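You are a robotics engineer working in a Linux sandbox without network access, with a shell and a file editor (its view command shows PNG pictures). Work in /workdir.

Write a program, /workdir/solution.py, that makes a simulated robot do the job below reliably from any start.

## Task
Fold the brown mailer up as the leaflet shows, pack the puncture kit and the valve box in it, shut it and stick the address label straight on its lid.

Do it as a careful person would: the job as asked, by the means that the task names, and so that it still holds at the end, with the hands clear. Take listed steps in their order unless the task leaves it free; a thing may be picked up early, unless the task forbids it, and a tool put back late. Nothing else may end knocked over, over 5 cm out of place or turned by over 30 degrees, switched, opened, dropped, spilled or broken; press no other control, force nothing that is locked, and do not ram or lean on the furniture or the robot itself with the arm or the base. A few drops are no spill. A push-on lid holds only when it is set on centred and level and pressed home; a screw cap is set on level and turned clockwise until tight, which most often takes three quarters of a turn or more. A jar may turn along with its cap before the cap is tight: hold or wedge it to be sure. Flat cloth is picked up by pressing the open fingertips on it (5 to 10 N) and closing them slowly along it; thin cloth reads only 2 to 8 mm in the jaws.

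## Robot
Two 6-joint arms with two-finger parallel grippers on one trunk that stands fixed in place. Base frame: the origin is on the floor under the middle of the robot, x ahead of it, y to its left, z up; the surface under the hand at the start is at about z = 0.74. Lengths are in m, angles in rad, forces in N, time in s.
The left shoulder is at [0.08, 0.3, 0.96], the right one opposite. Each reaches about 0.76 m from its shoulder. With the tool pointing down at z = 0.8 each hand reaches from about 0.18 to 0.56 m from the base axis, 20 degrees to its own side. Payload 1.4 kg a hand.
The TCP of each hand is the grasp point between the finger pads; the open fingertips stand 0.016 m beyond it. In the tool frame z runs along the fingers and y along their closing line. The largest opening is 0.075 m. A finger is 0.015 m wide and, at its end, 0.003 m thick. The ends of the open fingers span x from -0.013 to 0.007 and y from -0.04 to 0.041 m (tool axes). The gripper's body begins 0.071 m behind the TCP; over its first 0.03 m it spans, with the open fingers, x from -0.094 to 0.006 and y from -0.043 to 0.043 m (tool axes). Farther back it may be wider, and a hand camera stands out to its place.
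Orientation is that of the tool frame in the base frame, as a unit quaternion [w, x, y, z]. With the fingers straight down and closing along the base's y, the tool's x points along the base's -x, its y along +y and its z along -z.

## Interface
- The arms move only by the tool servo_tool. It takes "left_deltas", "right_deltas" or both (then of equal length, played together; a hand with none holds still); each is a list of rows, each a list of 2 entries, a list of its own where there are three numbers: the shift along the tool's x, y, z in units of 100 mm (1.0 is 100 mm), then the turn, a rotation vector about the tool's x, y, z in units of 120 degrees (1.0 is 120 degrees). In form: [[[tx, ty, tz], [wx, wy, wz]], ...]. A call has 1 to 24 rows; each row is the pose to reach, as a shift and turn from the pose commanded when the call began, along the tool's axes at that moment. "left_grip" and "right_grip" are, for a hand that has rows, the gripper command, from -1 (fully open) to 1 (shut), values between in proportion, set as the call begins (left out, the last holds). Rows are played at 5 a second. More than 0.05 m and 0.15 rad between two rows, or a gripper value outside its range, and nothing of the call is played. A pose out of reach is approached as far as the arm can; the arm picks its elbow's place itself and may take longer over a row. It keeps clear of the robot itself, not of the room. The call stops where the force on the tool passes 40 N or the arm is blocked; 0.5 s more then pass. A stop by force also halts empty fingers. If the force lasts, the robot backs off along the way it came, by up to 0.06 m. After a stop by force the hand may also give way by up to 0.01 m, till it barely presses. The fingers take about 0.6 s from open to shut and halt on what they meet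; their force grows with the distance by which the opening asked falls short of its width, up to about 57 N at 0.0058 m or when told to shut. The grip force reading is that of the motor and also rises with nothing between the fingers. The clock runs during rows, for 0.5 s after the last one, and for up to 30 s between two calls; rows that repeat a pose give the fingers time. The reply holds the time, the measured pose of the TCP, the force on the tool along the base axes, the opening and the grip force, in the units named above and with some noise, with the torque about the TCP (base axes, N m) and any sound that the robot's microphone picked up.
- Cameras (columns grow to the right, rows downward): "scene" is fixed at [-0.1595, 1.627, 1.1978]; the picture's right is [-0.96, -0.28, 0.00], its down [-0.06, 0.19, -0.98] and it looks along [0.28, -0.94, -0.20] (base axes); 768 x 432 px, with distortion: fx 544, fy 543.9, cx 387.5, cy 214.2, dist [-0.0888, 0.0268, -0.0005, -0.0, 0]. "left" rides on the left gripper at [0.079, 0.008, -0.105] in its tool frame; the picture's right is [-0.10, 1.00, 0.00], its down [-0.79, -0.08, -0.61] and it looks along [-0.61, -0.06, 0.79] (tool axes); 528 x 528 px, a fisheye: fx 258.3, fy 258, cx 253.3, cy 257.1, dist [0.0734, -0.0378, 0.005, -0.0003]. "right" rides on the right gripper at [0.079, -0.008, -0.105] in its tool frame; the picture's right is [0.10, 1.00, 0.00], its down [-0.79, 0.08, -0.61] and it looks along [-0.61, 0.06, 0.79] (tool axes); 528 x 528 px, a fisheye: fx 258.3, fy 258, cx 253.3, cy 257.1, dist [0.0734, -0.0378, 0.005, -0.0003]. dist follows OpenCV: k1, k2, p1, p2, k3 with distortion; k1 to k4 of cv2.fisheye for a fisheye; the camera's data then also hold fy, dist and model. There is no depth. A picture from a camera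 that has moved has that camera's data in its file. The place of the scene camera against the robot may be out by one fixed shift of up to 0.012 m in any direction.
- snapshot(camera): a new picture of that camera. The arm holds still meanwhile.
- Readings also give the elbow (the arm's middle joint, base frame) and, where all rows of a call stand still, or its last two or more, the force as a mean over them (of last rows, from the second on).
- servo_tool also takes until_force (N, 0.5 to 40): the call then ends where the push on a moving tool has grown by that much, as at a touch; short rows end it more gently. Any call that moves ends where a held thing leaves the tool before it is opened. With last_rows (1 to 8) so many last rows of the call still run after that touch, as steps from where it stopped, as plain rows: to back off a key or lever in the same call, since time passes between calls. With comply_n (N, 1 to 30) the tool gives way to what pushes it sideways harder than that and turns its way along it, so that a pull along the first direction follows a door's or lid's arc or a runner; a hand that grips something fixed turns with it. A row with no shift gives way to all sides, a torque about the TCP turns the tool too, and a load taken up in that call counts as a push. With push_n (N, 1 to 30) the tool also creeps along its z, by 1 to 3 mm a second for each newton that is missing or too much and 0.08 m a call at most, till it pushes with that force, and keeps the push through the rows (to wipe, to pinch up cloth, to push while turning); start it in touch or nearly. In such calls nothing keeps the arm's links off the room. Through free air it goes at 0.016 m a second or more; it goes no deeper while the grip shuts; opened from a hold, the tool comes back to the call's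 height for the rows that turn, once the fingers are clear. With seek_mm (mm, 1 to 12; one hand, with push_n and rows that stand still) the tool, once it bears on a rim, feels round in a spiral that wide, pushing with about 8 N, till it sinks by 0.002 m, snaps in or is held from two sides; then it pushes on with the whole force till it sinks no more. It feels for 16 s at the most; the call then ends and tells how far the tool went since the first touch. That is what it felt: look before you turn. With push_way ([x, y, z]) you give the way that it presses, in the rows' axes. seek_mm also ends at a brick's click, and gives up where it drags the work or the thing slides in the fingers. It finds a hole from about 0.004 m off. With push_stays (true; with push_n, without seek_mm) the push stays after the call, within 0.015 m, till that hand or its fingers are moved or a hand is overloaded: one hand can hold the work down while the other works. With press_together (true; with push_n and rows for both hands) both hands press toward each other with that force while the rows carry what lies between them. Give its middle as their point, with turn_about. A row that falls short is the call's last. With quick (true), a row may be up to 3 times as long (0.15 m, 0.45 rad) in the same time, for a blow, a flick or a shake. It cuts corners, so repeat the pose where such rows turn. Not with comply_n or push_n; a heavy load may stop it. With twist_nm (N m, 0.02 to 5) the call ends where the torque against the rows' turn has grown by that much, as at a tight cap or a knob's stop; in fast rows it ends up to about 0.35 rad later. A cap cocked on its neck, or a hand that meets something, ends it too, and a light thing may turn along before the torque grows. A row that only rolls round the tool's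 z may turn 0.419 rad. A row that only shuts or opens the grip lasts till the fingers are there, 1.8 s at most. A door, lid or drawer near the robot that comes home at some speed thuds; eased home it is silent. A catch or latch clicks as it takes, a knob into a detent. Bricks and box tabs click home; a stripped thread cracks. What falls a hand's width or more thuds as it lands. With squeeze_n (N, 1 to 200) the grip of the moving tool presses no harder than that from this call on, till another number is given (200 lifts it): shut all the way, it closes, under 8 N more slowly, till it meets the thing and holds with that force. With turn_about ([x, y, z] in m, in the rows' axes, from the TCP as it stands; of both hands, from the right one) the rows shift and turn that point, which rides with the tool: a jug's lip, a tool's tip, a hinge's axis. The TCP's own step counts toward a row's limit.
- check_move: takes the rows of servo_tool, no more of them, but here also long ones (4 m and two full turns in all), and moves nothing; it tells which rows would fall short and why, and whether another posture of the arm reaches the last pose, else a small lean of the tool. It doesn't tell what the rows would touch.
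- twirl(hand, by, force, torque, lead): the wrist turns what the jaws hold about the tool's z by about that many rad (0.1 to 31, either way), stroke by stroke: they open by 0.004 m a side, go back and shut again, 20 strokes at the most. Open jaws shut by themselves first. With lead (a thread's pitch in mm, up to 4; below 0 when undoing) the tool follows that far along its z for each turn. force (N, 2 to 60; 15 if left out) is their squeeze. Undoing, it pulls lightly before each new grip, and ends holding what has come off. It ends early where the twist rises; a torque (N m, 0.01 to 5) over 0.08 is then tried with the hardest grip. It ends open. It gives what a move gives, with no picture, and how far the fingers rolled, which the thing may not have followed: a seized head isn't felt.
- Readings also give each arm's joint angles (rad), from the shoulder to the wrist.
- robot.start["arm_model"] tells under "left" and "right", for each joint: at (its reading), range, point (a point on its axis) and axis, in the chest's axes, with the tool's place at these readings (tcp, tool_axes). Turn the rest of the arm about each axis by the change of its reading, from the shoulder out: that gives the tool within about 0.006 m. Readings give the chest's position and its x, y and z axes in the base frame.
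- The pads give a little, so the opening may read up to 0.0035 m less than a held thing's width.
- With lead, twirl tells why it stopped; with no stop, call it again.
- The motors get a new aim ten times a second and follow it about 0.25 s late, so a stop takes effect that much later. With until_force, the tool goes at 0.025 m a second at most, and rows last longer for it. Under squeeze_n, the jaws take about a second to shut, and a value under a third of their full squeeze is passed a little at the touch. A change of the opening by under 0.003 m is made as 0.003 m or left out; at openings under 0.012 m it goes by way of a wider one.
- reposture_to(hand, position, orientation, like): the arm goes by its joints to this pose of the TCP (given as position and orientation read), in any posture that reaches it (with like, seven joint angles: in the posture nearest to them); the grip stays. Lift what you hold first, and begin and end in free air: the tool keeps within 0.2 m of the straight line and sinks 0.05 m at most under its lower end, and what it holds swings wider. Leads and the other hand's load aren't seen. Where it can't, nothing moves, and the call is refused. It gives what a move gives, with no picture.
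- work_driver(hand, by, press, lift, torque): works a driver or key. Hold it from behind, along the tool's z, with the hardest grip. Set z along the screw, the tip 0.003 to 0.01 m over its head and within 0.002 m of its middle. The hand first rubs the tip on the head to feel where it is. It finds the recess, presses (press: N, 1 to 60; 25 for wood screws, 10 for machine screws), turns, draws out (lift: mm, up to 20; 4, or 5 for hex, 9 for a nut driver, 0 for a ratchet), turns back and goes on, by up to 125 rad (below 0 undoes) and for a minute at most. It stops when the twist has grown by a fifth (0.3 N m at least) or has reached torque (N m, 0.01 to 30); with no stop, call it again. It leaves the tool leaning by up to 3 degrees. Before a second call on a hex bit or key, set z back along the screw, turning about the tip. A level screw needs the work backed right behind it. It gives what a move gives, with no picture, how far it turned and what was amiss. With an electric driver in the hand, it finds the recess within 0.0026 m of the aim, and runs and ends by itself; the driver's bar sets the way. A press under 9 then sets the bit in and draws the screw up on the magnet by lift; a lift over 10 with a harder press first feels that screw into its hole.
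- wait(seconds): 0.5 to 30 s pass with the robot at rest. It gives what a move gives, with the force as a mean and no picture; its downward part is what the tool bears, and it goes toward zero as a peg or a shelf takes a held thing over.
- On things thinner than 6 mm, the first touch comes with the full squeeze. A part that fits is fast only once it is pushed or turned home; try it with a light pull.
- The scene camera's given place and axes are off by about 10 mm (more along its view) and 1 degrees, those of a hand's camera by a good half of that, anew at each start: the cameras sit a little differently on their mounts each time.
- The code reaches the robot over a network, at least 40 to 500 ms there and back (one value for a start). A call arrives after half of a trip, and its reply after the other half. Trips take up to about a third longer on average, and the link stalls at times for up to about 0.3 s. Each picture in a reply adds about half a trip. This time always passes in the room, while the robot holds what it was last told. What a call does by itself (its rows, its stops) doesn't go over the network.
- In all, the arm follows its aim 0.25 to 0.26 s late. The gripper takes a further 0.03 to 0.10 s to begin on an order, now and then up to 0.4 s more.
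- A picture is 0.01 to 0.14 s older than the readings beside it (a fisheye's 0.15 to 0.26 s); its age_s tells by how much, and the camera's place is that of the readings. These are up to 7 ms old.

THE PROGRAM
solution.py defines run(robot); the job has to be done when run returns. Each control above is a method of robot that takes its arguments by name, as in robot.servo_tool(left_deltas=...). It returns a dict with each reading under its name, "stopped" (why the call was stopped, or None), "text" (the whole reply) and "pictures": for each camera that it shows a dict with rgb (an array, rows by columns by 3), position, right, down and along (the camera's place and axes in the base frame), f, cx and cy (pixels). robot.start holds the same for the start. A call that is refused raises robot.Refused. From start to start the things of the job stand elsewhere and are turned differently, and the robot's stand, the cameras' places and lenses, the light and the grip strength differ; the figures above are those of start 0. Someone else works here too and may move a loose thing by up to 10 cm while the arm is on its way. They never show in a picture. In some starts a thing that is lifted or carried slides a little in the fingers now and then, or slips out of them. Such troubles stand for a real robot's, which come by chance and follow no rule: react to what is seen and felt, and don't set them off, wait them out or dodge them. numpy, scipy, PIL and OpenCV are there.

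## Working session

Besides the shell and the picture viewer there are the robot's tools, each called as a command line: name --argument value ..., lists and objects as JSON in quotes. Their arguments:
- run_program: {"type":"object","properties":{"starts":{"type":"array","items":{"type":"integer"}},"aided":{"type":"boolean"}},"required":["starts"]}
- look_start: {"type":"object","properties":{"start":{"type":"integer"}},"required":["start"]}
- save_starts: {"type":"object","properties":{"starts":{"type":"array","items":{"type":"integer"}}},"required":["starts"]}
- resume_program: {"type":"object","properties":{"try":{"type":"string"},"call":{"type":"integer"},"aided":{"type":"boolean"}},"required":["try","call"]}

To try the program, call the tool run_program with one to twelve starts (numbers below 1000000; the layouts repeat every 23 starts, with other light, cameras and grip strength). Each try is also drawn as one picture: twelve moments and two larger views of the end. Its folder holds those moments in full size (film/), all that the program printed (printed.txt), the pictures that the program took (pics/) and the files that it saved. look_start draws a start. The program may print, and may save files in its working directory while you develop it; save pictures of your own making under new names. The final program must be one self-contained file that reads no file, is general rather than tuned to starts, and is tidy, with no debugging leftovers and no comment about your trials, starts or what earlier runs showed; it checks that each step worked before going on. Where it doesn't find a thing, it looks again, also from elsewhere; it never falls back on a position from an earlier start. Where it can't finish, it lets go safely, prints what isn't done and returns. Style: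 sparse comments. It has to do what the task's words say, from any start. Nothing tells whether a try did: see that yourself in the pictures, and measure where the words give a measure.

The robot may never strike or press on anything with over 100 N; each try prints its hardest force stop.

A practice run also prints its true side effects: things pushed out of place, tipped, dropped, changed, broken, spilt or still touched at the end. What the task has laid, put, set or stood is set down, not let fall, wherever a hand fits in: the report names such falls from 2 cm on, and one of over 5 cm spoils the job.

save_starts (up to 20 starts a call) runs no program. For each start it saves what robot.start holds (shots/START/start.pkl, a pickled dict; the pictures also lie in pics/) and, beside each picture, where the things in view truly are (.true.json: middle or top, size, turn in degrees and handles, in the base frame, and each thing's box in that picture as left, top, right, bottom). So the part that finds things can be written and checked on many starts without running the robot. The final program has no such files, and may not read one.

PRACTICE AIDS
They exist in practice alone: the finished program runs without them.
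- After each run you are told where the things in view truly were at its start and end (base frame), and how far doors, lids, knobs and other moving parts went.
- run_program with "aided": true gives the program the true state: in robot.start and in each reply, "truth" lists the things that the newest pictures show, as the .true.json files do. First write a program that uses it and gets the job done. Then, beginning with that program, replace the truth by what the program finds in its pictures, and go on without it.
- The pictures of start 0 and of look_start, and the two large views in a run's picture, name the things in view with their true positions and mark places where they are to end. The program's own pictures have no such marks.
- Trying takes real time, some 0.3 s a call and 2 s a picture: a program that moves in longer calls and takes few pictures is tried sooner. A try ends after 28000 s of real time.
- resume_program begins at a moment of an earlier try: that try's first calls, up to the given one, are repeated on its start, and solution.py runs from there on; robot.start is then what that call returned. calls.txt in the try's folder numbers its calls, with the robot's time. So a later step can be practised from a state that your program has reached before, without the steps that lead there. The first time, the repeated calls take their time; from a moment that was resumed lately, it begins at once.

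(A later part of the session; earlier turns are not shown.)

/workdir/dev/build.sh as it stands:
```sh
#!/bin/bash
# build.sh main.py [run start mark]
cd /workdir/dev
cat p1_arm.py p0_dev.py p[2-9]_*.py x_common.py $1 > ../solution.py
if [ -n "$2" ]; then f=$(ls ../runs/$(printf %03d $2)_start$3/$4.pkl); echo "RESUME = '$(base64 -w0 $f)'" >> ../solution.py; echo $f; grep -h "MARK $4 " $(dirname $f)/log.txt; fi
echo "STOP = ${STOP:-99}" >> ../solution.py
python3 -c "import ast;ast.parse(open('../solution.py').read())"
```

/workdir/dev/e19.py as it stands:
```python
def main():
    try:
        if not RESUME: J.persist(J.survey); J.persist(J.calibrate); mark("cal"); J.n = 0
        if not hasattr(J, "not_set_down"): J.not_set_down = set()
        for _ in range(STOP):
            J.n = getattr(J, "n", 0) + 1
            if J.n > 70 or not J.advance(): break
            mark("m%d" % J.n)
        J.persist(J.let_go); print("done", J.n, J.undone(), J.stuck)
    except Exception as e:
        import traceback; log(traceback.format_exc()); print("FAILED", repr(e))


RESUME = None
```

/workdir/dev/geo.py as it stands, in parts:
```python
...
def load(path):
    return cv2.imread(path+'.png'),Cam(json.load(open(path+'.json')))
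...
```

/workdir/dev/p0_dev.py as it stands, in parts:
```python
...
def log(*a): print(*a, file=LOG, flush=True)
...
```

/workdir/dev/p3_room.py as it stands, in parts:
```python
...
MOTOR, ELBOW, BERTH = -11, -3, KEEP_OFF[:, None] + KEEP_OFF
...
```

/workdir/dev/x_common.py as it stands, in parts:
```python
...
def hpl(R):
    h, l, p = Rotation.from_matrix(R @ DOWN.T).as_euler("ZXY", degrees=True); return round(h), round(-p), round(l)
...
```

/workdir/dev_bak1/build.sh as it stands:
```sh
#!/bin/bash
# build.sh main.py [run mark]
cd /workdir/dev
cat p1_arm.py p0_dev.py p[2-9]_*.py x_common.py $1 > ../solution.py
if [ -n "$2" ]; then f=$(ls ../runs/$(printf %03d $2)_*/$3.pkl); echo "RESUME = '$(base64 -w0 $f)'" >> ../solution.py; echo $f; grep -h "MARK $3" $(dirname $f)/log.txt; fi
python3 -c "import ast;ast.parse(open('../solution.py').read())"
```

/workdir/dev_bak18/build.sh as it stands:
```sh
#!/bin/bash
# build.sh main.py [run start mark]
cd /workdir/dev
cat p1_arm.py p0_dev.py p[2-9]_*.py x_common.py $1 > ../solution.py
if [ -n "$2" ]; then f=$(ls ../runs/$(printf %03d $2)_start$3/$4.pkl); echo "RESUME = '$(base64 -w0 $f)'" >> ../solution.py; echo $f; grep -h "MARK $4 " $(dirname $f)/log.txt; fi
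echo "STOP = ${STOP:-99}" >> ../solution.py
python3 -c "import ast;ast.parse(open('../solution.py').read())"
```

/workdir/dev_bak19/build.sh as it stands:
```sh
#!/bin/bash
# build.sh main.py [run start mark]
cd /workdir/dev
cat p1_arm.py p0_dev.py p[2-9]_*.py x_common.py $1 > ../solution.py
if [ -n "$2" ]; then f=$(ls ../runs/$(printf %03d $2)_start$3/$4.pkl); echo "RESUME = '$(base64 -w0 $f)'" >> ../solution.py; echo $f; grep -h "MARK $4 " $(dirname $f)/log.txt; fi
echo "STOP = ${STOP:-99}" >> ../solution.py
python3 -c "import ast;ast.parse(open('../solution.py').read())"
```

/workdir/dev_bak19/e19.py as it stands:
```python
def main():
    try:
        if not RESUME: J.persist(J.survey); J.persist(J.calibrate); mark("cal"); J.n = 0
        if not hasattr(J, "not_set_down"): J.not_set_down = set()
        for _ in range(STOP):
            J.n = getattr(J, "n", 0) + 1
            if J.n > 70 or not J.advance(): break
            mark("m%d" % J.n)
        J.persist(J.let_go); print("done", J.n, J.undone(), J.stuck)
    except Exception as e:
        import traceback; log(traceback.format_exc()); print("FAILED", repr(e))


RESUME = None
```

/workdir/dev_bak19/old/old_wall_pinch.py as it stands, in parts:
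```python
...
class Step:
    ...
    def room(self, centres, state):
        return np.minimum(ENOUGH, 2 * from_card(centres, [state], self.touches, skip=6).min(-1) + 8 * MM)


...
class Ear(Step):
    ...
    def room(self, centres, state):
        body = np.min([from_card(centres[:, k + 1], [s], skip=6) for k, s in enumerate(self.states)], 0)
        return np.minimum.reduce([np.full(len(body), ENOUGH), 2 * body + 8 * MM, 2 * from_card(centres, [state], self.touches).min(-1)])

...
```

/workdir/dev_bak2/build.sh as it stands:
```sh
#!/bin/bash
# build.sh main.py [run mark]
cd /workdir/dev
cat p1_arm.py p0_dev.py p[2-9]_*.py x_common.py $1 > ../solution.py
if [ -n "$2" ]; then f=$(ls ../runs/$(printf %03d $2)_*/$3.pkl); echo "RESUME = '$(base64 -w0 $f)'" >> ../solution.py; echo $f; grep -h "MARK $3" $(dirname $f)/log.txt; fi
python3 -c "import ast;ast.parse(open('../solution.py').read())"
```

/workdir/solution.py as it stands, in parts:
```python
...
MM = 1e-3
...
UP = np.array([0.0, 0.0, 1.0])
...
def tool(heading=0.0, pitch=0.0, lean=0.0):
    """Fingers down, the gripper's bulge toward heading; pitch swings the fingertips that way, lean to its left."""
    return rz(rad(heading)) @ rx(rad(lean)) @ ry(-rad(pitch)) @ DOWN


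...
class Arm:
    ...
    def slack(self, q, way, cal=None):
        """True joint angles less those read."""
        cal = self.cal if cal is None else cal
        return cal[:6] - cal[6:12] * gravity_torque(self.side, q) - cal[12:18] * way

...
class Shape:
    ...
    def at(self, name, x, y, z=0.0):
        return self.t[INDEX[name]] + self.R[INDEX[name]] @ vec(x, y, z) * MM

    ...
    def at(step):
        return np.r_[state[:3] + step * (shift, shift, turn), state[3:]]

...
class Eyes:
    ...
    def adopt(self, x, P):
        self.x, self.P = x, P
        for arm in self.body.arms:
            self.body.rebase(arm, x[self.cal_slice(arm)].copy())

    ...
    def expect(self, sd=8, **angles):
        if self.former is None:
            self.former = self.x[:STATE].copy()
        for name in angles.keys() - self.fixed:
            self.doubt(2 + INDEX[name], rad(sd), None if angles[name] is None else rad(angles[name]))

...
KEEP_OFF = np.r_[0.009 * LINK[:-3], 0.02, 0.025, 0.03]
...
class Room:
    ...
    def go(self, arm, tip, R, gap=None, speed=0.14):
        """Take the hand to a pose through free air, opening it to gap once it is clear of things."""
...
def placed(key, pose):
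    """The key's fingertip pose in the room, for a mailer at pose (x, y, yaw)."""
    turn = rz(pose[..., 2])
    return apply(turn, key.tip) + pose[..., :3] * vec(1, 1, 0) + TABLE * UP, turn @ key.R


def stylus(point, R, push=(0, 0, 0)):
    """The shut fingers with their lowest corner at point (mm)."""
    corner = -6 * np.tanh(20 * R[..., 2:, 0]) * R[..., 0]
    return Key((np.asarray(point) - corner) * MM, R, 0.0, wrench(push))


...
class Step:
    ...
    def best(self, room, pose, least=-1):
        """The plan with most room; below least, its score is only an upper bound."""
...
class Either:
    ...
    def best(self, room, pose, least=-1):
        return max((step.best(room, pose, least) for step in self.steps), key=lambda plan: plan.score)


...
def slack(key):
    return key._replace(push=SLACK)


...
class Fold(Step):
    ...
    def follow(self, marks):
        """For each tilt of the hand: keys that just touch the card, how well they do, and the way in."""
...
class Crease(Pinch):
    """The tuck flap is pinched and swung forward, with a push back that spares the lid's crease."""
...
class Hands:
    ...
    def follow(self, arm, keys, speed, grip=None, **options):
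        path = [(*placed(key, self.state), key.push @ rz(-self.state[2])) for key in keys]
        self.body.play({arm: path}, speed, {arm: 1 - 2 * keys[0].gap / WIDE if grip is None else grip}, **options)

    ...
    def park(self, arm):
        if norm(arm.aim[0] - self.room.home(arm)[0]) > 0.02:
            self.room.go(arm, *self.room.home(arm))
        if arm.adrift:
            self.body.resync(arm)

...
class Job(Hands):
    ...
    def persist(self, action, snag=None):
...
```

```bash
cd /workdir/dev && cat > e23.py <<'E'
def main():
    import base64, io
    class U(pickle.Unpickler):
        def find_class(s, m, n): return globals()[n] if n in globals() and not m.startswith("numpy") else super().find_class(m, n)
    old = U(io.BytesIO(base64.b64decode(OLD))).load()[1]
    J.eyes.adopt(old.eyes.x, old.eyes.P); J.room.blocks, J.room.table = old.room.blocks, old.room.table
    step = Crease(J.state, 92); plan = step.best(J.room, J.state); way = plan.way
    J.eyes.expect(6, **step.after)
    new = BERTH.copy()
    for name, seat, berth in (("new", plan.seat, new), ("old seat, new berth", stylus((-81, -35, 58), tool(90, 0, -30), -10 * UP), new),
                              ("old", stylus((-81, -35, 58), tool(90, 0, -30), -10 * UP), KEEP_OFF[:, None] + KEEP_OFF)):
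        BERTH[:] = berth; seat = seat._replace(push=plan.seat.push)
        log("CASE", name, hpl(seat.R))
        def act():
            J.room.go(B.left, *placed(slack(seat)._replace(tip=seat.tip + 10 * MM * UP), J.state), 0)
            J.follow(B.left, [slack(seat), seat], 0.02)
            J.room.go(B.right, *placed(step.at(way, old.state, 40, 36), J.state), 0.036)
            J.follow(B.right, [step.at(way, old.state, 0, 36), step.at(way, J.state, 0, 40)], 0.05)
            J.follow(B.right, [step.at(way, J.state, 40, 40)], 0.05)
            J.park(B.right)
        snag = None
        try: act()
        except Snag as e: snag = e
        J.persist(J.let_go, snag); print(name, "through")
E
./build.sh e23.py && echo "OLD = '$(base64 -w0 ../runs/099_start105/m25.pkl)'" >> ../solution.py
```

```text
(no output)
```

run_program --starts '[105]' --aided true

```text
start 105: the program ran to its end; ended at 102 s after 34 calls; force stops 0; side effects: none; picture: runs/100_start105/film.png
truly, at the start (base frame, m): brown mailer middle [0.39, -0.017, 0.741], turned -42.0 degrees; puncture kit middle [0.247, 0.293, 0.748], turned 168.0 degrees; brown mailer inside top [0.393, -0.014, 0.743], turned -42.0 degrees; valve box middle [0.396, 0.38, 0.748], turned 95.0 degrees; address label middle [0.316, -0.325, 0.815], turned -114.0 degrees; brown mailer front wall middle [0.331, -0.083, 0.741], turned to 0.0 degrees (shut 90.0, open 0.0); brown mailer left back ear middle [0.368, 0.12, 0.741], turned to 0.0 degrees (shut 90.0, open 0.0); brown mailer left lid wing middle [0.44, 0.177, 0.741], turned to 0.0 degrees (shut 90.0, open 0.0); brown mailer right front ear middle [0.412, -0.154, 0.741], turned to -0.0 degrees (shut 90.0, open 0.0); brown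 mailer left front ear middle [0.252, -0.012, 0.741], turned to -0.0 degrees (shut 90.0, open 0.0); brown mailer left inner wall middle [0.261, 0.097, 0.741], turned to 0.0 degrees (shut 90.0, open 0.0); brown mailer left wall top middle [0.284, 0.077, 0.741], turned to 0.0 degrees (shut 90.0, open 0.0); brown mailer left outer wall middle [0.307, 0.057, 0.741], turned to 0.0 degrees (shut 90.0, open 0.0); brown mailer right outer wall middle [0.473, -0.091, 0.741], turned to 0.0 degrees (shut 90.0, open 0.0); brown mailer right wall top middle [0.496, -0.111, 0.741], turned to 0.0 degrees (shut 90.0, open 0.0); brown mailer back wall middle [0.449, 0.05, 0.741], turned to -0.0 degrees (shut 90.0, open 0.0)
truly, at the end (base frame, m): brown mailer middle [0.39, -0.017, 0.741], turned -42.0 degrees; puncture kit middle [0.247, 0.293, 0.748], turned 168.0 degrees; brown mailer inside top [0.393, -0.014, 0.743], turned -42.0 degrees; valve box middle [0.396, 0.38, 0.748], turned 95.0 degrees; address label middle [0.316, -0.325, 0.815], turned -114.0 degrees; label feeder middle [0.34, -0.335, 0.777], turned -114.0 degrees; brown mailer left lid wing middle [0.44, 0.177, 0.741], turned to 0.0 degrees (shut 90.0, open 0.0); brown mailer right front ear middle [0.412, -0.154, 0.741], turned to -0.0 degrees (shut 90.0, open 0.0); brown mailer left back ear middle [0.368, 0.12, 0.741], turned to 0.0 degrees (shut 90.0, open 0.0); brown mailer left inner wall middle [0.261, 0.097, 0.741], turned to 0.0 degrees (shut 90.0, open 0.0); brown mailer left wall top middle [0.284, 0.077, 0.741], turned to 0.0 degrees (shut 90.0, open 0.0); brown mailer front wall middle [0.331, -0.083, 0.741], turned to 0.0 degrees (shut 90.0, open 0.0); brown mailer left outer wall middle [0.307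, 0.057, 0.741], turned to 0.0 degrees (shut 90.0, open 0.0); brown mailer lid middle [0.507, 0.115, 0.741], turned to -0.0 degrees (shut 90.0, open 0.0); brown mailer right wall top middle [0.496, -0.111, 0.741], turned to 0.0 degrees (shut 90.0, open 0.0); brown mailer right outer wall middle [0.473, -0.091, 0.741], turned to 0.0 degrees (shut 90.0, open 0.0)
truly, parts that move: brown mailer front wall turns from 90 (shut) to 0 (open) degrees: 0 at the start, 0 to 0 on the way, 0 at the end; brown mailer left back ear turns from 90 (shut) to 0 (open) degrees: 0 at the start, 0 to 0 on the way, 0 at the end; brown mailer left lid wing turns from 90 (shut) to 0 (open) degrees: 0 at the start, 0 to 0 on the way, 0 at the end; brown mailer right front ear turns from 90 (shut) to 0 (open) degrees: -0 at the start, -0 to -0 on the way, -0 at the end; brown mailer left front ear turns from 90 (shut) to 0 (open) degrees: -0 at the start, -0 to -0 on the way, -0 at the end; brown mailer left inner wall turns from 90 (shut) to 0 (open) degrees: 0 at the start, 0 to 0 on the way, 0 at the end; brown mailer left wall top turns from 90 (shut) to 0 (open) degrees: 0 at the start, 0 to 0 on the way, 0 at the end; brown mailer left outer wall turns from 90 (shut) to 0 (open) degrees: 0 at the start, 0 to 0 on the way, 0 at the end
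new through
trying again: snag out of reach
old seat, new berth through
trying again: snag out of reach
old through
```

```bash
cd /workdir && cp tmp/final_093.py solution.py; cut -c1-190 runs/100_start105/log.txt
```

```text
CASE new (120, 0, -30)
   route [0, 1] cost 0.22 tight [138.7   6.5] 
1 l [-81.6 -36.1  66.9] e [-0.6 -1.1 -1.1] F [ 1. -0.  1.] g 0.0/42  mailer=(390, -17, 741, -42, 0) kit=(247, 293, 748, 168, 0) box=(396, 380, 748, 95, 0) label=(316, -325, 815, -114, 0)
2 l [-82.5 -64.8  23.6] e [ -1.5 -29.8 -34.4] F [ 0. -0.  1.] g 0.0/42 w[-5.8  1.5 -1.2] 
   route [0, 6, 25, 1] cost 0.39 tight [52.7 14.3] 
3 r [-17.3  17.2 210.7] e [ 2.7  1.9 -1.1] F [2. 0. 1.] g 35.9/0  
4 r [-18.3  46.4 188.6] e [ 1.7 -0.9  0.6] F [-0. -0.  2.] g 35.9/0  
5 r [-20.1  15.1 208.2] e [-0.1 -0.1 -3.6] F [ 0.  1. -2.] g 40.0/0  
   route [0, 10, 1] cost 0.63 tight [ 14.2 115.3] 
6 r [170.6 145.  238.7] e [-207.2   69.3    8.7] F [-3.  2.  0.] g 40.0/0 w[34.  -7.8 45.5] 
7 r [377.8  75.8 229.8] e [-0.   0.1 -0.2] F [-1.  1.  1.] g 40.0/0  
8 l [-83.2 -65.5  23. ] e [ -2.2 -30.5 -35. ] F [ 0. -0.  1.] g 0.0/42 w[-6.   1.5 -1.1] 
9 l [-95.8 -44.5  86.3] e [ 0.4 -0.8 -2. ] F [ 2.  1. -1.] g 0.0/42  
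   route [0, 1] cost 0.32 tight [ 30.2 115.3] 
10 l [-215.8 -254.   229.3] e [ 1.1  0.  -0.7] F [-2.  2.  0.] g 0.0/42  
CASE old seat, new berth (90, 0, -30)
   route [0, 1] cost 0.36 tight [115.3   6.5] 
11 l [-81.9 -34.4  68.9] e [-0.9  0.6  0.9] F [ 1. -3.  0.] g 0.0/42  
12 l [-85.6 -47.5  22.2] e [ -4.6 -12.5 -35.8] F [-1.  2. -0.] g 0.0/42 w[-2.   1.8 -1.9] 
   route [0, 30, 1] cost 0.58 tight [115.3  -9.1] 
13 r [195.3 135.4 220.5] e [215.3 120.2   8.7] F [-0. -0.  2.] g 35.9/0 w[-20.3  -5.2 -20.1] 
14 r [-18.2  15.2 210.3] e [ 1.8 -0.1 -1.5] F [ 3.  0. -0.] g 35.9/0  
15 r [-19.1  46.2 188.8] e [ 0.9 -1.2  0.8] F [-0. -1.  1.] g 35.9/0  
16 r [-19.3  18.8 206.3] e [ 0.7  3.6 -5.5] F [-0.  0. -1.] g 40.0/0  
   !! None ['right hand out of reach, approached as far as the arm can: row 6 (row 6: the arm would meet the other arm; short by 0.005 m and 0.0 rad)']
SNAG Snag out of reach
17 l [-86.  -48.8  20.6] e [ -5.  -13.8 -37.4] F [ 0. -1.  0.] g 0.0/42 w[-2.3  1.8 -2.1] 
18 l [-98.7 -36.9  85.2] e [-0.2 -1.9 -3.1] F [ 0.  0. -1.] g 0.0/42  
   route [0, 1] cost 0.34 tight [ 16.9 115.3] 
19 l [-215.9 -254.2  229.9] e [ 1.  -0.2 -0.1] F [-1.  1.  1.] g 0.0/42  
20 r [-19.7  18.3 207.7] e [-0.4 -0.5  1.4] F [-0.  0. -2.] g 40.0/0  
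21 r [ 10.3 -28.1 248.4] e [-2.8 -1.9  8.2] F [-1. -0. -0.] g 40.0/0  
   route [0, 7, 1] cost 0.55 tight [ 61.7 115.3] 
22 r [376.5  73.7 233.2] e [-1.3 -2.1  3.2] F [-1. -0. -0.] g 40.0/0  
CASE old (90, 0, -30)
   route [0, 1] cost 0.36 tight [115.3   6.5] 
24 l [-82.7 -36.1  69.4] e [-1.7 -1.1  1.4] F [-0. -2.  1.] g 0.0/43  
25 l [-85.5 -47.2  22.5] e [ -4.5 -12.2 -35.5] F [ 2. -2.  2.] g 0.0/42 w[-2.2  1.6 -1.8] 
   route [0, 21, 1] cost 0.59 tight [116.   14.3] 
26 r [154.1 110.  232.1] e [174.1  94.8  20.3] F [2. 0. 0.] g 35.9/0 w[-19.2  -6.4 -21.2] 
27 r [-14.8  17.2 214.5] e [5.2 2.  2.6] F [ 2.  0. -0.] g 35.9/0  
   !! None ['right hand out of reach, approached as far as the arm can: row 11 (row 11: the arm would meet the other arm; short by 0.005 m and 0.0 rad)']
SNAG Snag out of reach
28 l [-85.3 -47.4  22.3] e [ -4.3 -12.4 -35.7] F [ 0. -1.  2.] g 0.0/42 w[-2.2  1.6 -1.9] 
29 l [-98.1 -36.   85.9] e [ 0.4 -1.  -2.4] F [ 1.  1. -1.] g 0.0/43  
   route [0, 1] cost 0.34 tight [ 31.5 115.3] 
30 l [-215.  -254.4  229.9] e [ 1.9 -0.4 -0.1] F [-1.  1.  1.] g 0.0/42  
31 r [-15.3  17.6 214.7] e [-0.5  0.4  0.2] F [ 2. -1.  0.] g 35.9/0  
   route [0, 12, 1] cost 0.59 tight [ 14.2 115.3] 
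32 r [204.2 127.2 217.1] e [-173.6   51.4  -12.9] F [-2.  1.  1.] g 35.9/0 w[31.1 -8.5 43.5] 
33 r [373.5  78.2 227.3] e [-4.4  2.4 -2.7] F [-0.  1.  0.] g 35.9/0  
```

```bash
cd /workdir/dev && ./final.sh && cp -r /workdir/dev /workdir/dev_bak20 && ./build.sh e19.py && grep -n "TRUTH\|peek()" p[1-9]*.py; tail -3 ../solution.py
```

```text
unused []
undefined []
2916 lines, longest 159

RESUME = None
STOP = 99
```

run_program --starts '[118,119,120,121,122,123,124,127,128,130,131,139]'

```text
start 118: the program ran to its end; ended at 2171 s after 823 calls; force stops 0; side effects: none; picture: runs/101_start118/film.png
truly, at the start (base frame, m): brown mailer middle [0.555, -0.011, 0.741], turned 70.0 degrees; puncture kit middle [0.244, 0.245, 0.748], turned 178.0 degrees; brown mailer inside top [0.551, -0.01, 0.743], turned 70.0 degrees; valve box middle [0.475, 0.223, 0.748], turned -49.0 degrees; address label middle [0.249, -0.426, 0.815], turned -81.0 degrees; brown mailer tuck flap middle [0.311, 0.078, 0.741], turned to -0.0 degrees (shut 90.0, open 0.0); brown mailer lid middle [0.389, 0.05, 0.741], turned to -0.0 degrees (shut 90.0, open 0.0); brown mailer right lid wing middle [0.42, 0.137, 0.741], turned to 0.0 degrees (shut 90.0, open 0.0); brown mailer left lid wing middle [0.356, -0.036, 0.741], turned to 0.0 degrees (shut 90.0, open 0.0); brown mailer back wall middle [0.471, 0.019, 0.741], turned to -0.0 degrees (shut 90.0, open 0.0); brown mailer right back ear middle [0.51, 0.12, 0.741], turned to 0.0 degrees (shut 90.0, open 0.0); brown mailer left back ear middle [0.436, -0.082, 0.741], turned to 0.0 degrees (shut 90.0, open 0.0); brown mailer left inner wall middle [0.496, -0.173, 0.741], turned to 0.0 degrees (shut 90.0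, open 0.0); brown mailer left wall top middle [0.506, -0.144, 0.741], turned to 0.0 degrees (shut 90.0, open 0.0); brown mailer right outer wall middle [0.593, 0.093, 0.741], turned to 0.0 degrees (shut 90.0, open 0.0); brown mailer left outer wall middle [0.517, -0.115, 0.741], turned to 0.0 degrees (shut 90.0, open 0.0)
truly, at the end (base frame, m): brown mailer middle [0.388, -0.144, 0.741], turned -32.0 degrees; address label middle [0.399, -0.151, 0.796], turned -31.0 degrees; label feeder middle [0.274, -0.422, 0.777], turned -81.0 degrees; brown mailer front wall middle [0.355, -0.196, 0.769], turned to 89.4 degrees (shut 90.0, open 0.0); brown mailer lid middle [0.388, -0.143, 0.794], turned to 91.1 degrees (shut 90.0, open 0.0); brown mailer left wall top middle [0.32, -0.101, 0.797], turned to 85.9 degrees (shut 90.0, open 0.0); brown mailer right wall top middle [0.456, -0.186, 0.797], turned to 84.5 degrees (shut 90.0, open 0.0); brown mailer left lid wing middle [0.328, -0.107, 0.774], turned to 95.9 degrees (shut 90.0, open 0.0); brown mailer left inner wall middle [0.323, -0.103, 0.77], turned to 93.3 degrees (shut 90.0, open 0.0); brown mailer right inner wall middle [0.452, -0.184, 0.77], turned to 94.7 degrees (shut 90.0, open 0.0); brown mailer left outer wall middle [0.317, -0.099, 0.769], turned to 89.5 degrees (shut 90.0, open 0.0); brown mailer right outer wall middle [0.458, -0.188, 0.769], turned to 89.5 degrees (shut 90.0, open 0.0); brown mailer left back ear middle [0.338, -0.073, 0.767], turned to 89.5 degrees (shut 90.0, open 0.0); brown mailer back wall middle [0.42, -0.092, 0.769], turned to 91.1 degrees (shut 90.0, open 0.0)
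truly, parts that move: brown mailer tuck flap turns from 90 (shut) to 0 (open) degrees: -0 at the start, -4.8 to 134.9 on the way, 88.4 at the end; brown mailer lid turns from 90 (shut) to 0 (open) degrees: -0 at the start, -3.4 to 91.5 on the way, 91.1 at the end; brown mailer right lid wing turns from 90 (shut) to 0 (open) degrees: 0 at the start, 0 to 160.7 on the way, 95.4 at the end; brown mailer left lid wing turns from 90 (shut) to 0 (open) degrees: 0 at the start, 0 to 161.1 on the way, 95.9 at the end; brown mailer back wall turns from 90 (shut) to 0 (open) degrees: -0 at the start, -0 to 148.3 on the way, 91.1 at the end; brown mailer right back ear turns from 90 (shut) to 0 (open) degrees: 0 at the start, -28.7 to 150.7 on the way, 89.5 at the end; brown mailer left back ear turns from 90 (shut) to 0 (open) degrees: 0 at the start, -28.7 to 150.8 on the way, 89.5 at the end; brown mailer left inner wall turns from 90 (shut) to 0 (open) degrees: 0 at the start, 0 to 108 on the way, 93.3 at the end
done 31 [] [12.4  0.9 -0. ]

start 119: the program ran to its end; ended at 2217 s after 888 calls; force stops 0; side effects: none; picture: runs/101_start119/film.png
truly, at the start (base frame, m): brown mailer middle [0.343, 0.023, 0.741], turned -61.0 degrees; puncture kit middle [0.251, 0.323, 0.748], turned 49.0 degrees; brown mailer inside top [0.347, 0.025, 0.743], turned -61.0 degrees; valve box middle [0.397, 0.271, 0.748], turned -140.0 degrees; address label middle [0.462, -0.26, 0.815], turned -76.0 degrees; brown mailer left inner wall middle [0.26, 0.174, 0.741], turned to 0.0 degrees (shut 90.0, open 0.0); brown mailer left wall top middle [0.275, 0.147, 0.741], turned to 0.0 degrees (shut 90.0, open 0.0); brown mailer left back ear middle [0.368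, 0.159, 0.741], turned to 0.0 degrees (shut 90.0, open 0.0); brown mailer right front ear middle [0.318, -0.113, 0.741], turned to -0.0 degrees (shut 90.0, open 0.0); brown mailer left outer wall middle [0.29, 0.12, 0.741], turned to 0.0 degrees (shut 90.0, open 0.0); brown mailer right outer wall middle [0.397, -0.074, 0.741], turned to 0.0 degrees (shut 90.0, open 0.0); brown mailer right wall top middle [0.412, -0.101, 0.741], turned to 0.0 degrees (shut 90.0, open 0.0); brown mailer front wall middle [0.266, -0.02, 0.741], turned to 0.0 degrees (shut 90.0, open 0.0); brown mailer right inner wall middle [0.426, -0.128, 0.741], turned to 0.0 degrees (shut 90.0, open 0.0); brown mailer left lid wing middle [0.455, 0.19, 0.741], turned to 0.0 degrees (shut 90.0, open 0.0); brown mailer left front ear middle [0.215, 0.075, 0.741], turned to -0.0 degrees (shut 90.0, open 0.0)
truly, at the end (base frame, m): brown mailer inside top [0.38, 0.03, 0.743], turned -97.0 degrees; address label middle [0.374, 0.014, 0.796], turned -98.0 degrees; label feeder middle [0.487, -0.254, 0.777], turned -76.0 degrees; brown mailer left wall top middle [0.386, 0.11, 0.797], turned to 90.0 degrees (shut 90.0, open 0.0); brown mailer left front ear middle [0.352, 0.114, 0.768], turned to 89.5 degrees (shut 90.0, open 0.0); brown mailer left outer wall middle [0.387, 0.113, 0.769], turned to 89.5 degrees (shut 90.0, open 0.0); brown mailer left inner wall middle [0.386, 0.106, 0.769], turned to 89.3 degrees (shut 90.0, open 0.0); brown mailer left lid wing middle [0.385, 0.099, 0.774], turned to 97.4 degrees (shut 90.0, open 0.0); brown mailer right wall top middle [0.366, -0.049, 0.796], turned to 92.6 degrees (shut 90.0, open 0.0); brown mailer right outer wall middle [0.365, -0.053, 0.769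], turned to 89.5 degrees (shut 90.0, open 0.0); brown mailer right inner wall middle [0.366, -0.045, 0.769], turned to 86.7 degrees (shut 90.0, open 0.0); brown mailer right lid wing middle [0.367, -0.041, 0.774], turned to 90.6 degrees (shut 90.0, open 0.0); brown mailer front wall middle [0.315, 0.038, 0.769], turned to 89.3 degrees (shut 90.0, open 0.0); brown mailer tuck flap middle [0.318, 0.038, 0.768], turned to 88.5 degrees (shut 90.0, open 0.0); brown mailer lid middle [0.377, 0.03, 0.794], turned to 91.0 degrees (shut 90.0, open 0.0); brown mailer back wall middle [0.437, 0.023, 0.769], turned to 91.2 degrees (shut 90.0, open 0.0)
truly, parts that move: brown mailer left inner wall turns from 90 (shut) to 0 (open) degrees: 0 at the start, 0 to 106.1 on the way, 89.3 at the end; brown mailer left wall top turns from 90 (shut) to 0 (open) degrees: 0 at the start, 0 to 98.4 on the way, 90 at the end; brown mailer left back ear turns from 90 (shut) to 0 (open) degrees: 0 at the start, -69.7 to 147.1 on the way, 89.5 at the end; brown mailer right front ear turns from 90 (shut) to 0 (open) degrees: -0 at the start, -12.3 to 156.3 on the way, 89.5 at the end; brown mailer left outer wall turns from 90 (shut) to 0 (open) degrees: 0 at the start, 0 to 90.5 on the way, 89.5 at the end; brown mailer right outer wall turns from 90 (shut) to 0 (open) degrees: 0 at the start, 0 to 90.5 on the way, 89.5 at the end; brown mailer right wall top turns from 90 (shut) to 0 (open) degrees: 0 at the start, -0.9 to 98 on the way, 92.6 at the end; brown mailer front wall turns from 90 (shut) to 0 (open) degrees: 0 at the start, 0 to 140.5 on the way, 89.3 at the end
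done 34 [] [17.2  1.3 -0. ]

start 120: the program ran to its end; ended at 2382 s after 925 calls; force stops 0; side effects: none; picture: runs/101_start120/film.png
truly, at the start (base frame, m): brown mailer middle [0.301, 0.09, 0.741], turned -167.0 degrees; puncture kit middle [0.268, 0.28, 0.748], turned 99.0 degrees; brown mailer inside top [0.302, 0.086, 0.743], turned -167.0 degrees; valve box middle [0.468, 0.365, 0.748], turned 43.0 degrees; address label middle [0.409, -0.286, 0.815], turned -63.0 degrees; brown mailer right back ear middle [0.217, -0.019, 0.741], turned to 0.0 degrees (shut 90.0, open 0.0); brown mailer back wall middle [0.321, 0.004, 0.741], turned to -0.0 degrees (shut 90.0, open 0.0); brown mailer front wall middle [0.281, 0.177, 0.741], turned to 0.0 degrees (shut 90.0, open 0.0); brown mailer left front ear middle [0.385, 0.2, 0.741], turned to -0.0 degrees (shut 90.0, open 0.0); brown mailer right lid wing middle [0.252, -0.104, 0.741], turned to 0.0 degrees (shut 90.0, open 0.0); brown mailer lid middle [0.341, -0.081, 0.741], turned to -0.0 degrees (shut 90.0, open 0.0); brown mailer right outer wall middle [0.193, 0.065, 0.741], turned to 0.0 degrees (shut 90.0, open 0.0); brown mailer right wall top middle [0.163, 0.058, 0.741], turned to -0.0 degrees (shut 90.0, open 0.0); brown mailer left outer wall middle [0.409, 0.116, 0.741], turned to 0.0 degrees (shut 90.0, open 0.0); brown mailer right inner wall middle [0.133, 0.051, 0.741], turned to -0.0 degrees (shut 90.0, open 0.0); brown mailer left wall top middle [0.439, 0.123, 0.741], turned to 0.0 degrees (shut 90.0, open 0.0)
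truly, at the end (base frame, m): address label middle [0.395, 0.009, 0.796], turned -69.0 degrees; label feeder middle [0.432, -0.274, 0.777], turned -63.0 degrees; brown mailer left wall top middle [0.361, 0.098, 0.797], turned to 82.5 degrees (shut 90.0, open 0.0); brown mailer left outer wall middle [0.359, 0.101, 0.769], turned to 89.5 degrees (shut 90.0, open 0.0); brown mailer left inner wall middle [0.362, 0.095, 0.77], turned to 96.7 degrees (shut 90.0, open 0.0); brown mailer left lid wing middle [0.364, 0.089, 0.774], turned to 93.7 degrees (shut 90.0, open 0.0); brown mailer right wall top middle [0.42, -0.051, 0.796], turned to 92.6 degrees (shut 90.0, open 0.0); brown mailer lid middle [0.391, 0.024, 0.794], turned to 91.2 degrees (shut 90.0, open 0.0); brown mailer right outer wall middle [0.421, -0.054, 0.769], turned to 89.5 degrees (shut 90.0, open 0.0); brown mailer right lid wing middle [0.417, -0.043, 0.774], turned to 89.1 degrees (shut 90.0, open 0.0); brown mailer right inner wall middle [0.419, -0.047, 0.769], turned to 86.6 degrees (shut 90.0, open 0.0); brown mailer back wall middle [0.447, 0.046, 0.769], turned to 91.0 degrees (shut 90.0, open 0.0); brown mailer front wall middle [0.333, 0.001, 0.769], turned to 89.4 degrees (shut 90.0, open 0.0); mailer leaflet middle [0.671, -0.291, 0.873], turned -88.0 degrees
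truly, parts that move: brown mailer right back ear turns from 90 (shut) to 0 (open) degrees: 0 at the start, -36.7 to 151.2 on the way, 89.5 at the end; brown mailer back wall turns from 90 (shut) to 0 (open) degrees: -0 at the start, -0 to 158.2 on the way, 91 at the end; brown mailer front wall turns from 90 (shut) to 0 (open) degrees: 0 at the start, 0 to 136.4 on the way, 89.4 at the end; brown mailer left front ear turns from 90 (shut) to 0 (open) degrees: -0 at the start, -3.7 to 159.5 on the way, 89.5 at the end; brown mailer right lid wing turns from 90 (shut) to 0 (open) degrees: 0 at the start, -0.1 to 150 on the way, 89.1 at the end; brown mailer lid turns from 90 (shut) to 0 (open) degrees: -0 at the start, -0 to 91.5 on the way, 91.2 at the end; brown mailer right outer wall turns from 90 (shut) to 0 (open) degrees: 0 at the start, 0 to 90.5 on the way, 89.5 at the end; brown mailer right wall top turns from 90 (shut) to 0 (open) degrees: -0 at the start, -1.1 to 98.3 on the way, 92.6 at the end
done 36 [] [15.1 -0.4 -0. ]

start 121: the program ran to its end; ended at 2357 s after 936 calls; force stops 0; side effects: none; picture: runs/101_start121/film.png
truly, at the start (base frame, m): brown mailer middle [0.34, 0.121, 0.741], turned -109.0 degrees; puncture kit middle [0.359, 0.399, 0.748], turned -168.0 degrees; brown mailer inside top [0.344, 0.12, 0.743], turned -109.0 degrees; valve box middle [0.493, 0.376, 0.748], turned 126.0 degrees; address label middle [0.512, -0.208, 0.815], turned -69.0 degrees; brown mailer right wall top middle [0.294, -0.013, 0.741], turned to 0.0 degrees (shut 90.0, open 0.0); brown mailer right inner wall middle [0.285, -0.042, 0.741], turned to 0.0 degrees (shut 90.0, open 0.0); brown mailer right outer wall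 middle [0.304, 0.016, 0.741], turned to 0.0 degrees (shut 90.0, open 0.0); brown mailer right front ear middle [0.223, 0.048, 0.741], turned to -0.0 degrees (shut 90.0, open 0.0); brown mailer left front ear middle [0.292, 0.251, 0.741], turned to -0.0 degrees (shut 90.0, open 0.0); brown mailer left inner wall middle [0.396, 0.284, 0.741], turned to 0.0 degrees (shut 90.0, open 0.0); brown mailer right back ear middle [0.389, -0.009, 0.741], turned to 0.0 degrees (shut 90.0, open 0.0); brown mailer left wall top middle [0.386, 0.255, 0.741], turned to 0.0 degrees (shut 90.0, open 0.0); brown mailer left outer wall middle [0.376, 0.226, 0.741], turned to 0.0 degrees (shut 90.0, open 0.0); brown mailer front wall middle [0.256, 0.15, 0.741], turned to 0.0 degrees (shut 90.0, open 0.0); brown mailer back wall middle [0.425, 0.092, 0.741], turned to -0.0 degrees (shut 90.0, open 0.0)
truly, at the end (base frame, m): brown mailer inside top [0.373, 0.011, 0.743], turned -100.0 degrees; address label middle [0.369, -0.005, 0.796], turned -100.0 degrees; brown mailer left wall top middle [0.383, 0.091, 0.797], turned to 89.1 degrees (shut 90.0, open 0.0); brown mailer left front ear middle [0.349, 0.096, 0.768], turned to 89.5 degrees (shut 90.0, open 0.0); brown mailer left outer wall middle [0.384, 0.094, 0.769], turned to 89.5 degrees (shut 90.0, open 0.0); brown mailer left inner wall middle [0.383, 0.087, 0.77], turned to 90.1 degrees (shut 90.0, open 0.0); brown mailer left lid wing middle [0.381, 0.08, 0.774], turned to 97.5 degrees (shut 90.0, open 0.0); brown mailer right wall top middle [0.356, -0.067, 0.797], turned to 81.8 degrees (shut 90.0, open 0.0); brown mailer right outer wall middle [0.355, -0.071, 0.769], turned to 89.5 degrees (shut 90.0, open 0.0); brown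 mailer right inner wall middle [0.356, -0.064, 0.77], turned to 97.4 degrees (shut 90.0, open 0.0); brown mailer right lid wing middle [0.357, -0.057, 0.774], turned to 95.3 degrees (shut 90.0, open 0.0); brown mailer front wall middle [0.309, 0.022, 0.769], turned to 89.4 degrees (shut 90.0, open 0.0); brown mailer tuck flap middle [0.312, 0.022, 0.768], turned to 88.4 degrees (shut 90.0, open 0.0); brown mailer lid middle [0.37, 0.012, 0.794], turned to 91.1 degrees (shut 90.0, open 0.0); label feeder middle [0.536, -0.198, 0.777], turned -69.0 degrees; brown mailer back wall middle [0.43, 0.001, 0.769], turned to 91.1 degrees (shut 90.0, open 0.0)
truly, parts that move: brown mailer right wall top turns from 90 (shut) to 0 (open) degrees: 0 at the start, -0.4 to 98.4 on the way, 81.8 at the end; brown mailer right inner wall turns from 90 (shut) to 0 (open) degrees: 0 at the start, -0.2 to 110.8 on the way, 97.4 at the end; brown mailer right outer wall turns from 90 (shut) to 0 (open) degrees: 0 at the start, 0 to 90.5 on the way, 89.5 at the end; brown mailer right front ear turns from 90 (shut) to 0 (open) degrees: -0 at the start, -3.3 to 149.6 on the way, 89.5 at the end; brown mailer left front ear turns from 90 (shut) to 0 (open) degrees: -0 at the start, -3.3 to 160.7 on the way, 89.5 at the end; brown mailer left inner wall turns from 90 (shut) to 0 (open) degrees: 0 at the start, 0 to 108.9 on the way, 90.1 at the end; brown mailer right back ear turns from 90 (shut) to 0 (open) degrees: 0 at the start, -67.5 to 152.9 on the way, 89.5 at the end; brown mailer left wall top turns from 90 (shut) to 0 (open) degrees: 0 at the start, 0 to 98.4 on the way, 89.1 at the end
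trying again: moved valve box
done 36 [] [16.7  2.9 -0. ]

start 122: the program ran to its end; ended at 2538 s after 943 calls; force stops 0; side effects: none; picture: runs/101_start122/film.png
truly, at the start (base frame, m): brown mailer middle [0.558, 0.012, 0.741], turned 84.0 degrees; puncture kit middle [0.36, 0.245, 0.748], turned 126.0 degrees; brown mailer inside top [0.554, 0.012, 0.743], turned 84.0 degrees; valve box middle [0.373, 0.358, 0.748], turned 16.0 degrees; address label middle [0.297, -0.217, 0.815], turned -65.0 degrees; label feeder middle [0.321, -0.206, 0.777], turned -65.0 degrees; brown mailer right lid wing middle [0.39, 0.121, 0.741], turned to 0.0 degrees (shut 90.0, open 0.0); brown mailer left lid wing middle [0.372, -0.062, 0.741], turned to 0.0 degrees (shut 90.0, open 0.0); brown mailer tuck flap middle [0.3, 0.037, 0.741], turned to -0.0 degrees (shut 90.0, open 0.0); brown mailer right back ear middle [0.482, 0.127, 0.741], turned to 0.0 degrees (shut 90.0, open 0.0); brown mailer left back ear middle [0.461, -0.086, 0.741], turned to 0.0 degrees (shut 90.0, open 0.0); brown mailer lid middle [0.383, 0.029, 0.741], turned to -0.0 degrees (shut 90.0, open 0.0); brown mailer back wall middle [0.47, 0.021, 0.741], turned to -0.0 degrees (shut 90.0, open 0.0); brown mailer right inner wall middle [0.575, 0.183, 0.741], turned to 0.0 degrees (shut 90.0, open 0.0); brown mailer right wall top middle [0.572, 0.153, 0.741], turned to 0.0 degrees (shut 90.0, open 0.0); brown mailer left wall top middle [0.544, -0.129, 0.741], turned to 0.0 degrees (shut 90.0, open 0.0)
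truly, at the end (base frame, m): brown mailer middle [0.371, 0.04, 0.741], turned -74.0 degrees; valve box middle [0.364, 0.074, 0.751], turned 18.0 degrees; address label middle [0.373, 0.023, 0.796], turned -74.0 degrees; label feeder middle [0.321, -0.206, 0.777], turned -65.0 degrees; brown mailer left wall top middle [0.349, 0.117, 0.797], turned to 84.0 degrees (shut 90.0, open 0.0); brown mailer left outer wall middle [0.348, 0.12, 0.769], turned to 89.5 degrees (shut 90.0, open 0.0); brown mailer left inner wall middle [0.35, 0.113, 0.77], turned to 95.2 degrees (shut 90.0, open 0.0); brown mailer left lid wing middle [0.355, 0.095, 0.78], turned to 134.4 degrees (shut 90.0, open 0.0); brown mailer lid middle [0.372, 0.04, 0.794], turned to 91.1 degrees (shut 90.0, open 0.0); brown mailer right wall top middle [0.393, -0.038, 0.796], turned to 92.5 degrees (shut 90.0, open 0.0); brown mailer front wall middle [0.312, 0.023, 0.769], turned to 89.3 degrees (shut 90.0, open 0.0); brown mailer tuck flap middle [0.314, 0.024, 0.768], turned to 88.5 degrees (shut 90.0, open 0.0); brown mailer back wall middle [0.43, 0.056, 0.769], turned to 91.1 degrees (shut 90.0, open 0.0); brown mailer right outer wall middle [0.394, -0.041, 0.769], turned to 89.5 degrees (shut 90.0, open 0.0); brown mailer right lid wing middle [0.39, -0.03, 0.774], turned to 89.2 degrees (shut 90.0, open 0.0); brown mailer right inner wall middle [0.392, -0.034, 0.769], turned to 86.7 degrees (shut 90.0, open 0.0)
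truly, parts that move: brown mailer right lid wing turns from 90 (shut) to 0 (open) degrees: 0 at the start, 0 to 150.3 on the way, 89.2 at the end; brown mailer left lid wing turns from 90 (shut) to 0 (open) degrees: 0 at the start, 0 to 166.9 on the way, 134.4 at the end; brown mailer tuck flap turns from 90 (shut) to 0 (open) degrees: -0 at the start, -4.4 to 117.2 on the way, 88.5 at the end; brown mailer right back ear turns from 90 (shut) to 0 (open) degrees: 0 at the start, -62.5 to 153.5 on the way, 89.5 at the end; brown mailer left back ear turns from 90 (shut) to 0 (open) degrees: 0 at the start, -62.5 to 146.9 on the way, 89.5 at the end; brown mailer lid turns from 90 (shut) to 0 (open) degrees: -0 at the start, -2.3 to 91.1 on the way, 91.1 at the end; brown mailer back wall turns from 90 (shut) to 0 (open) degrees: -0 at the start, -0 to 157.4 on the way, 91.1 at the end; brown mailer right inner wall turns from 90 (shut) to 0 (open) degrees: 0 at the start, 0 to 110.9 on the way, 86.7 at the end
done 35 [] [17.3 -1.9 -0. ]

start 123: the program ran to its end; ended at 2063 s after 835 calls; force stops 0; side effects: none; picture: runs/101_start123/film.png
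truly, at the start (base frame, m): brown mailer middle [0.364, 0.071, 0.741], turned -108.0 degrees; puncture kit middle [0.308, 0.434, 0.748], turned -42.0 degrees; brown mailer inside top [0.368, 0.07, 0.743], turned -108.0 degrees; valve box middle [0.32, 0.325, 0.748], turned -172.0 degrees; address label middle [0.325, -0.232, 0.815], turned -127.0 degrees; brown mailer right front ear middle [0.247, -0.003, 0.741], turned to -0.0 degrees (shut 90.0, open 0.0); brown mailer left front ear middle [0.313, 0.2, 0.741], turned to -0.0 degrees (shut 90.0, open 0.0); brown mailer right outer wall middle [0.329, -0.034, 0.741], turned to 0.0 degrees (shut 90.0, open 0.0); brown mailer right wall top middle [0.32, -0.064, 0.741], turned to 0.0 degrees (shut 90.0, open 0.0); brown mailer front wall middle [0.279, 0.099, 0.741], turned to 0.0 degrees (shut 90.0, open 0.0); brown mailer right inner wall middle [0.311, -0.092, 0.741], turned to 0.0 degrees (shut 90.0, open 0.0); brown mailer left inner wall middle [0.417, 0.235, 0.741], turned to 0.0 degrees (shut 90.0, open 0.0); brown mailer left wall top middle [0.408, 0.206, 0.741], turned to 0.0 degrees (shut 90.0, open 0.0); brown mailer left outer wall middle [0.398, 0.177, 0.741], turned to 0.0 degrees (shut 90.0, open 0.0); brown mailer right back ear middle [0.414, -0.058, 0.741], turned to 0.0 degrees (shut 90.0, open 0.0); brown mailer back wall middle [0.449, 0.044, 0.741], turned to -0.0 degrees (shut 90.0, open 0.0)
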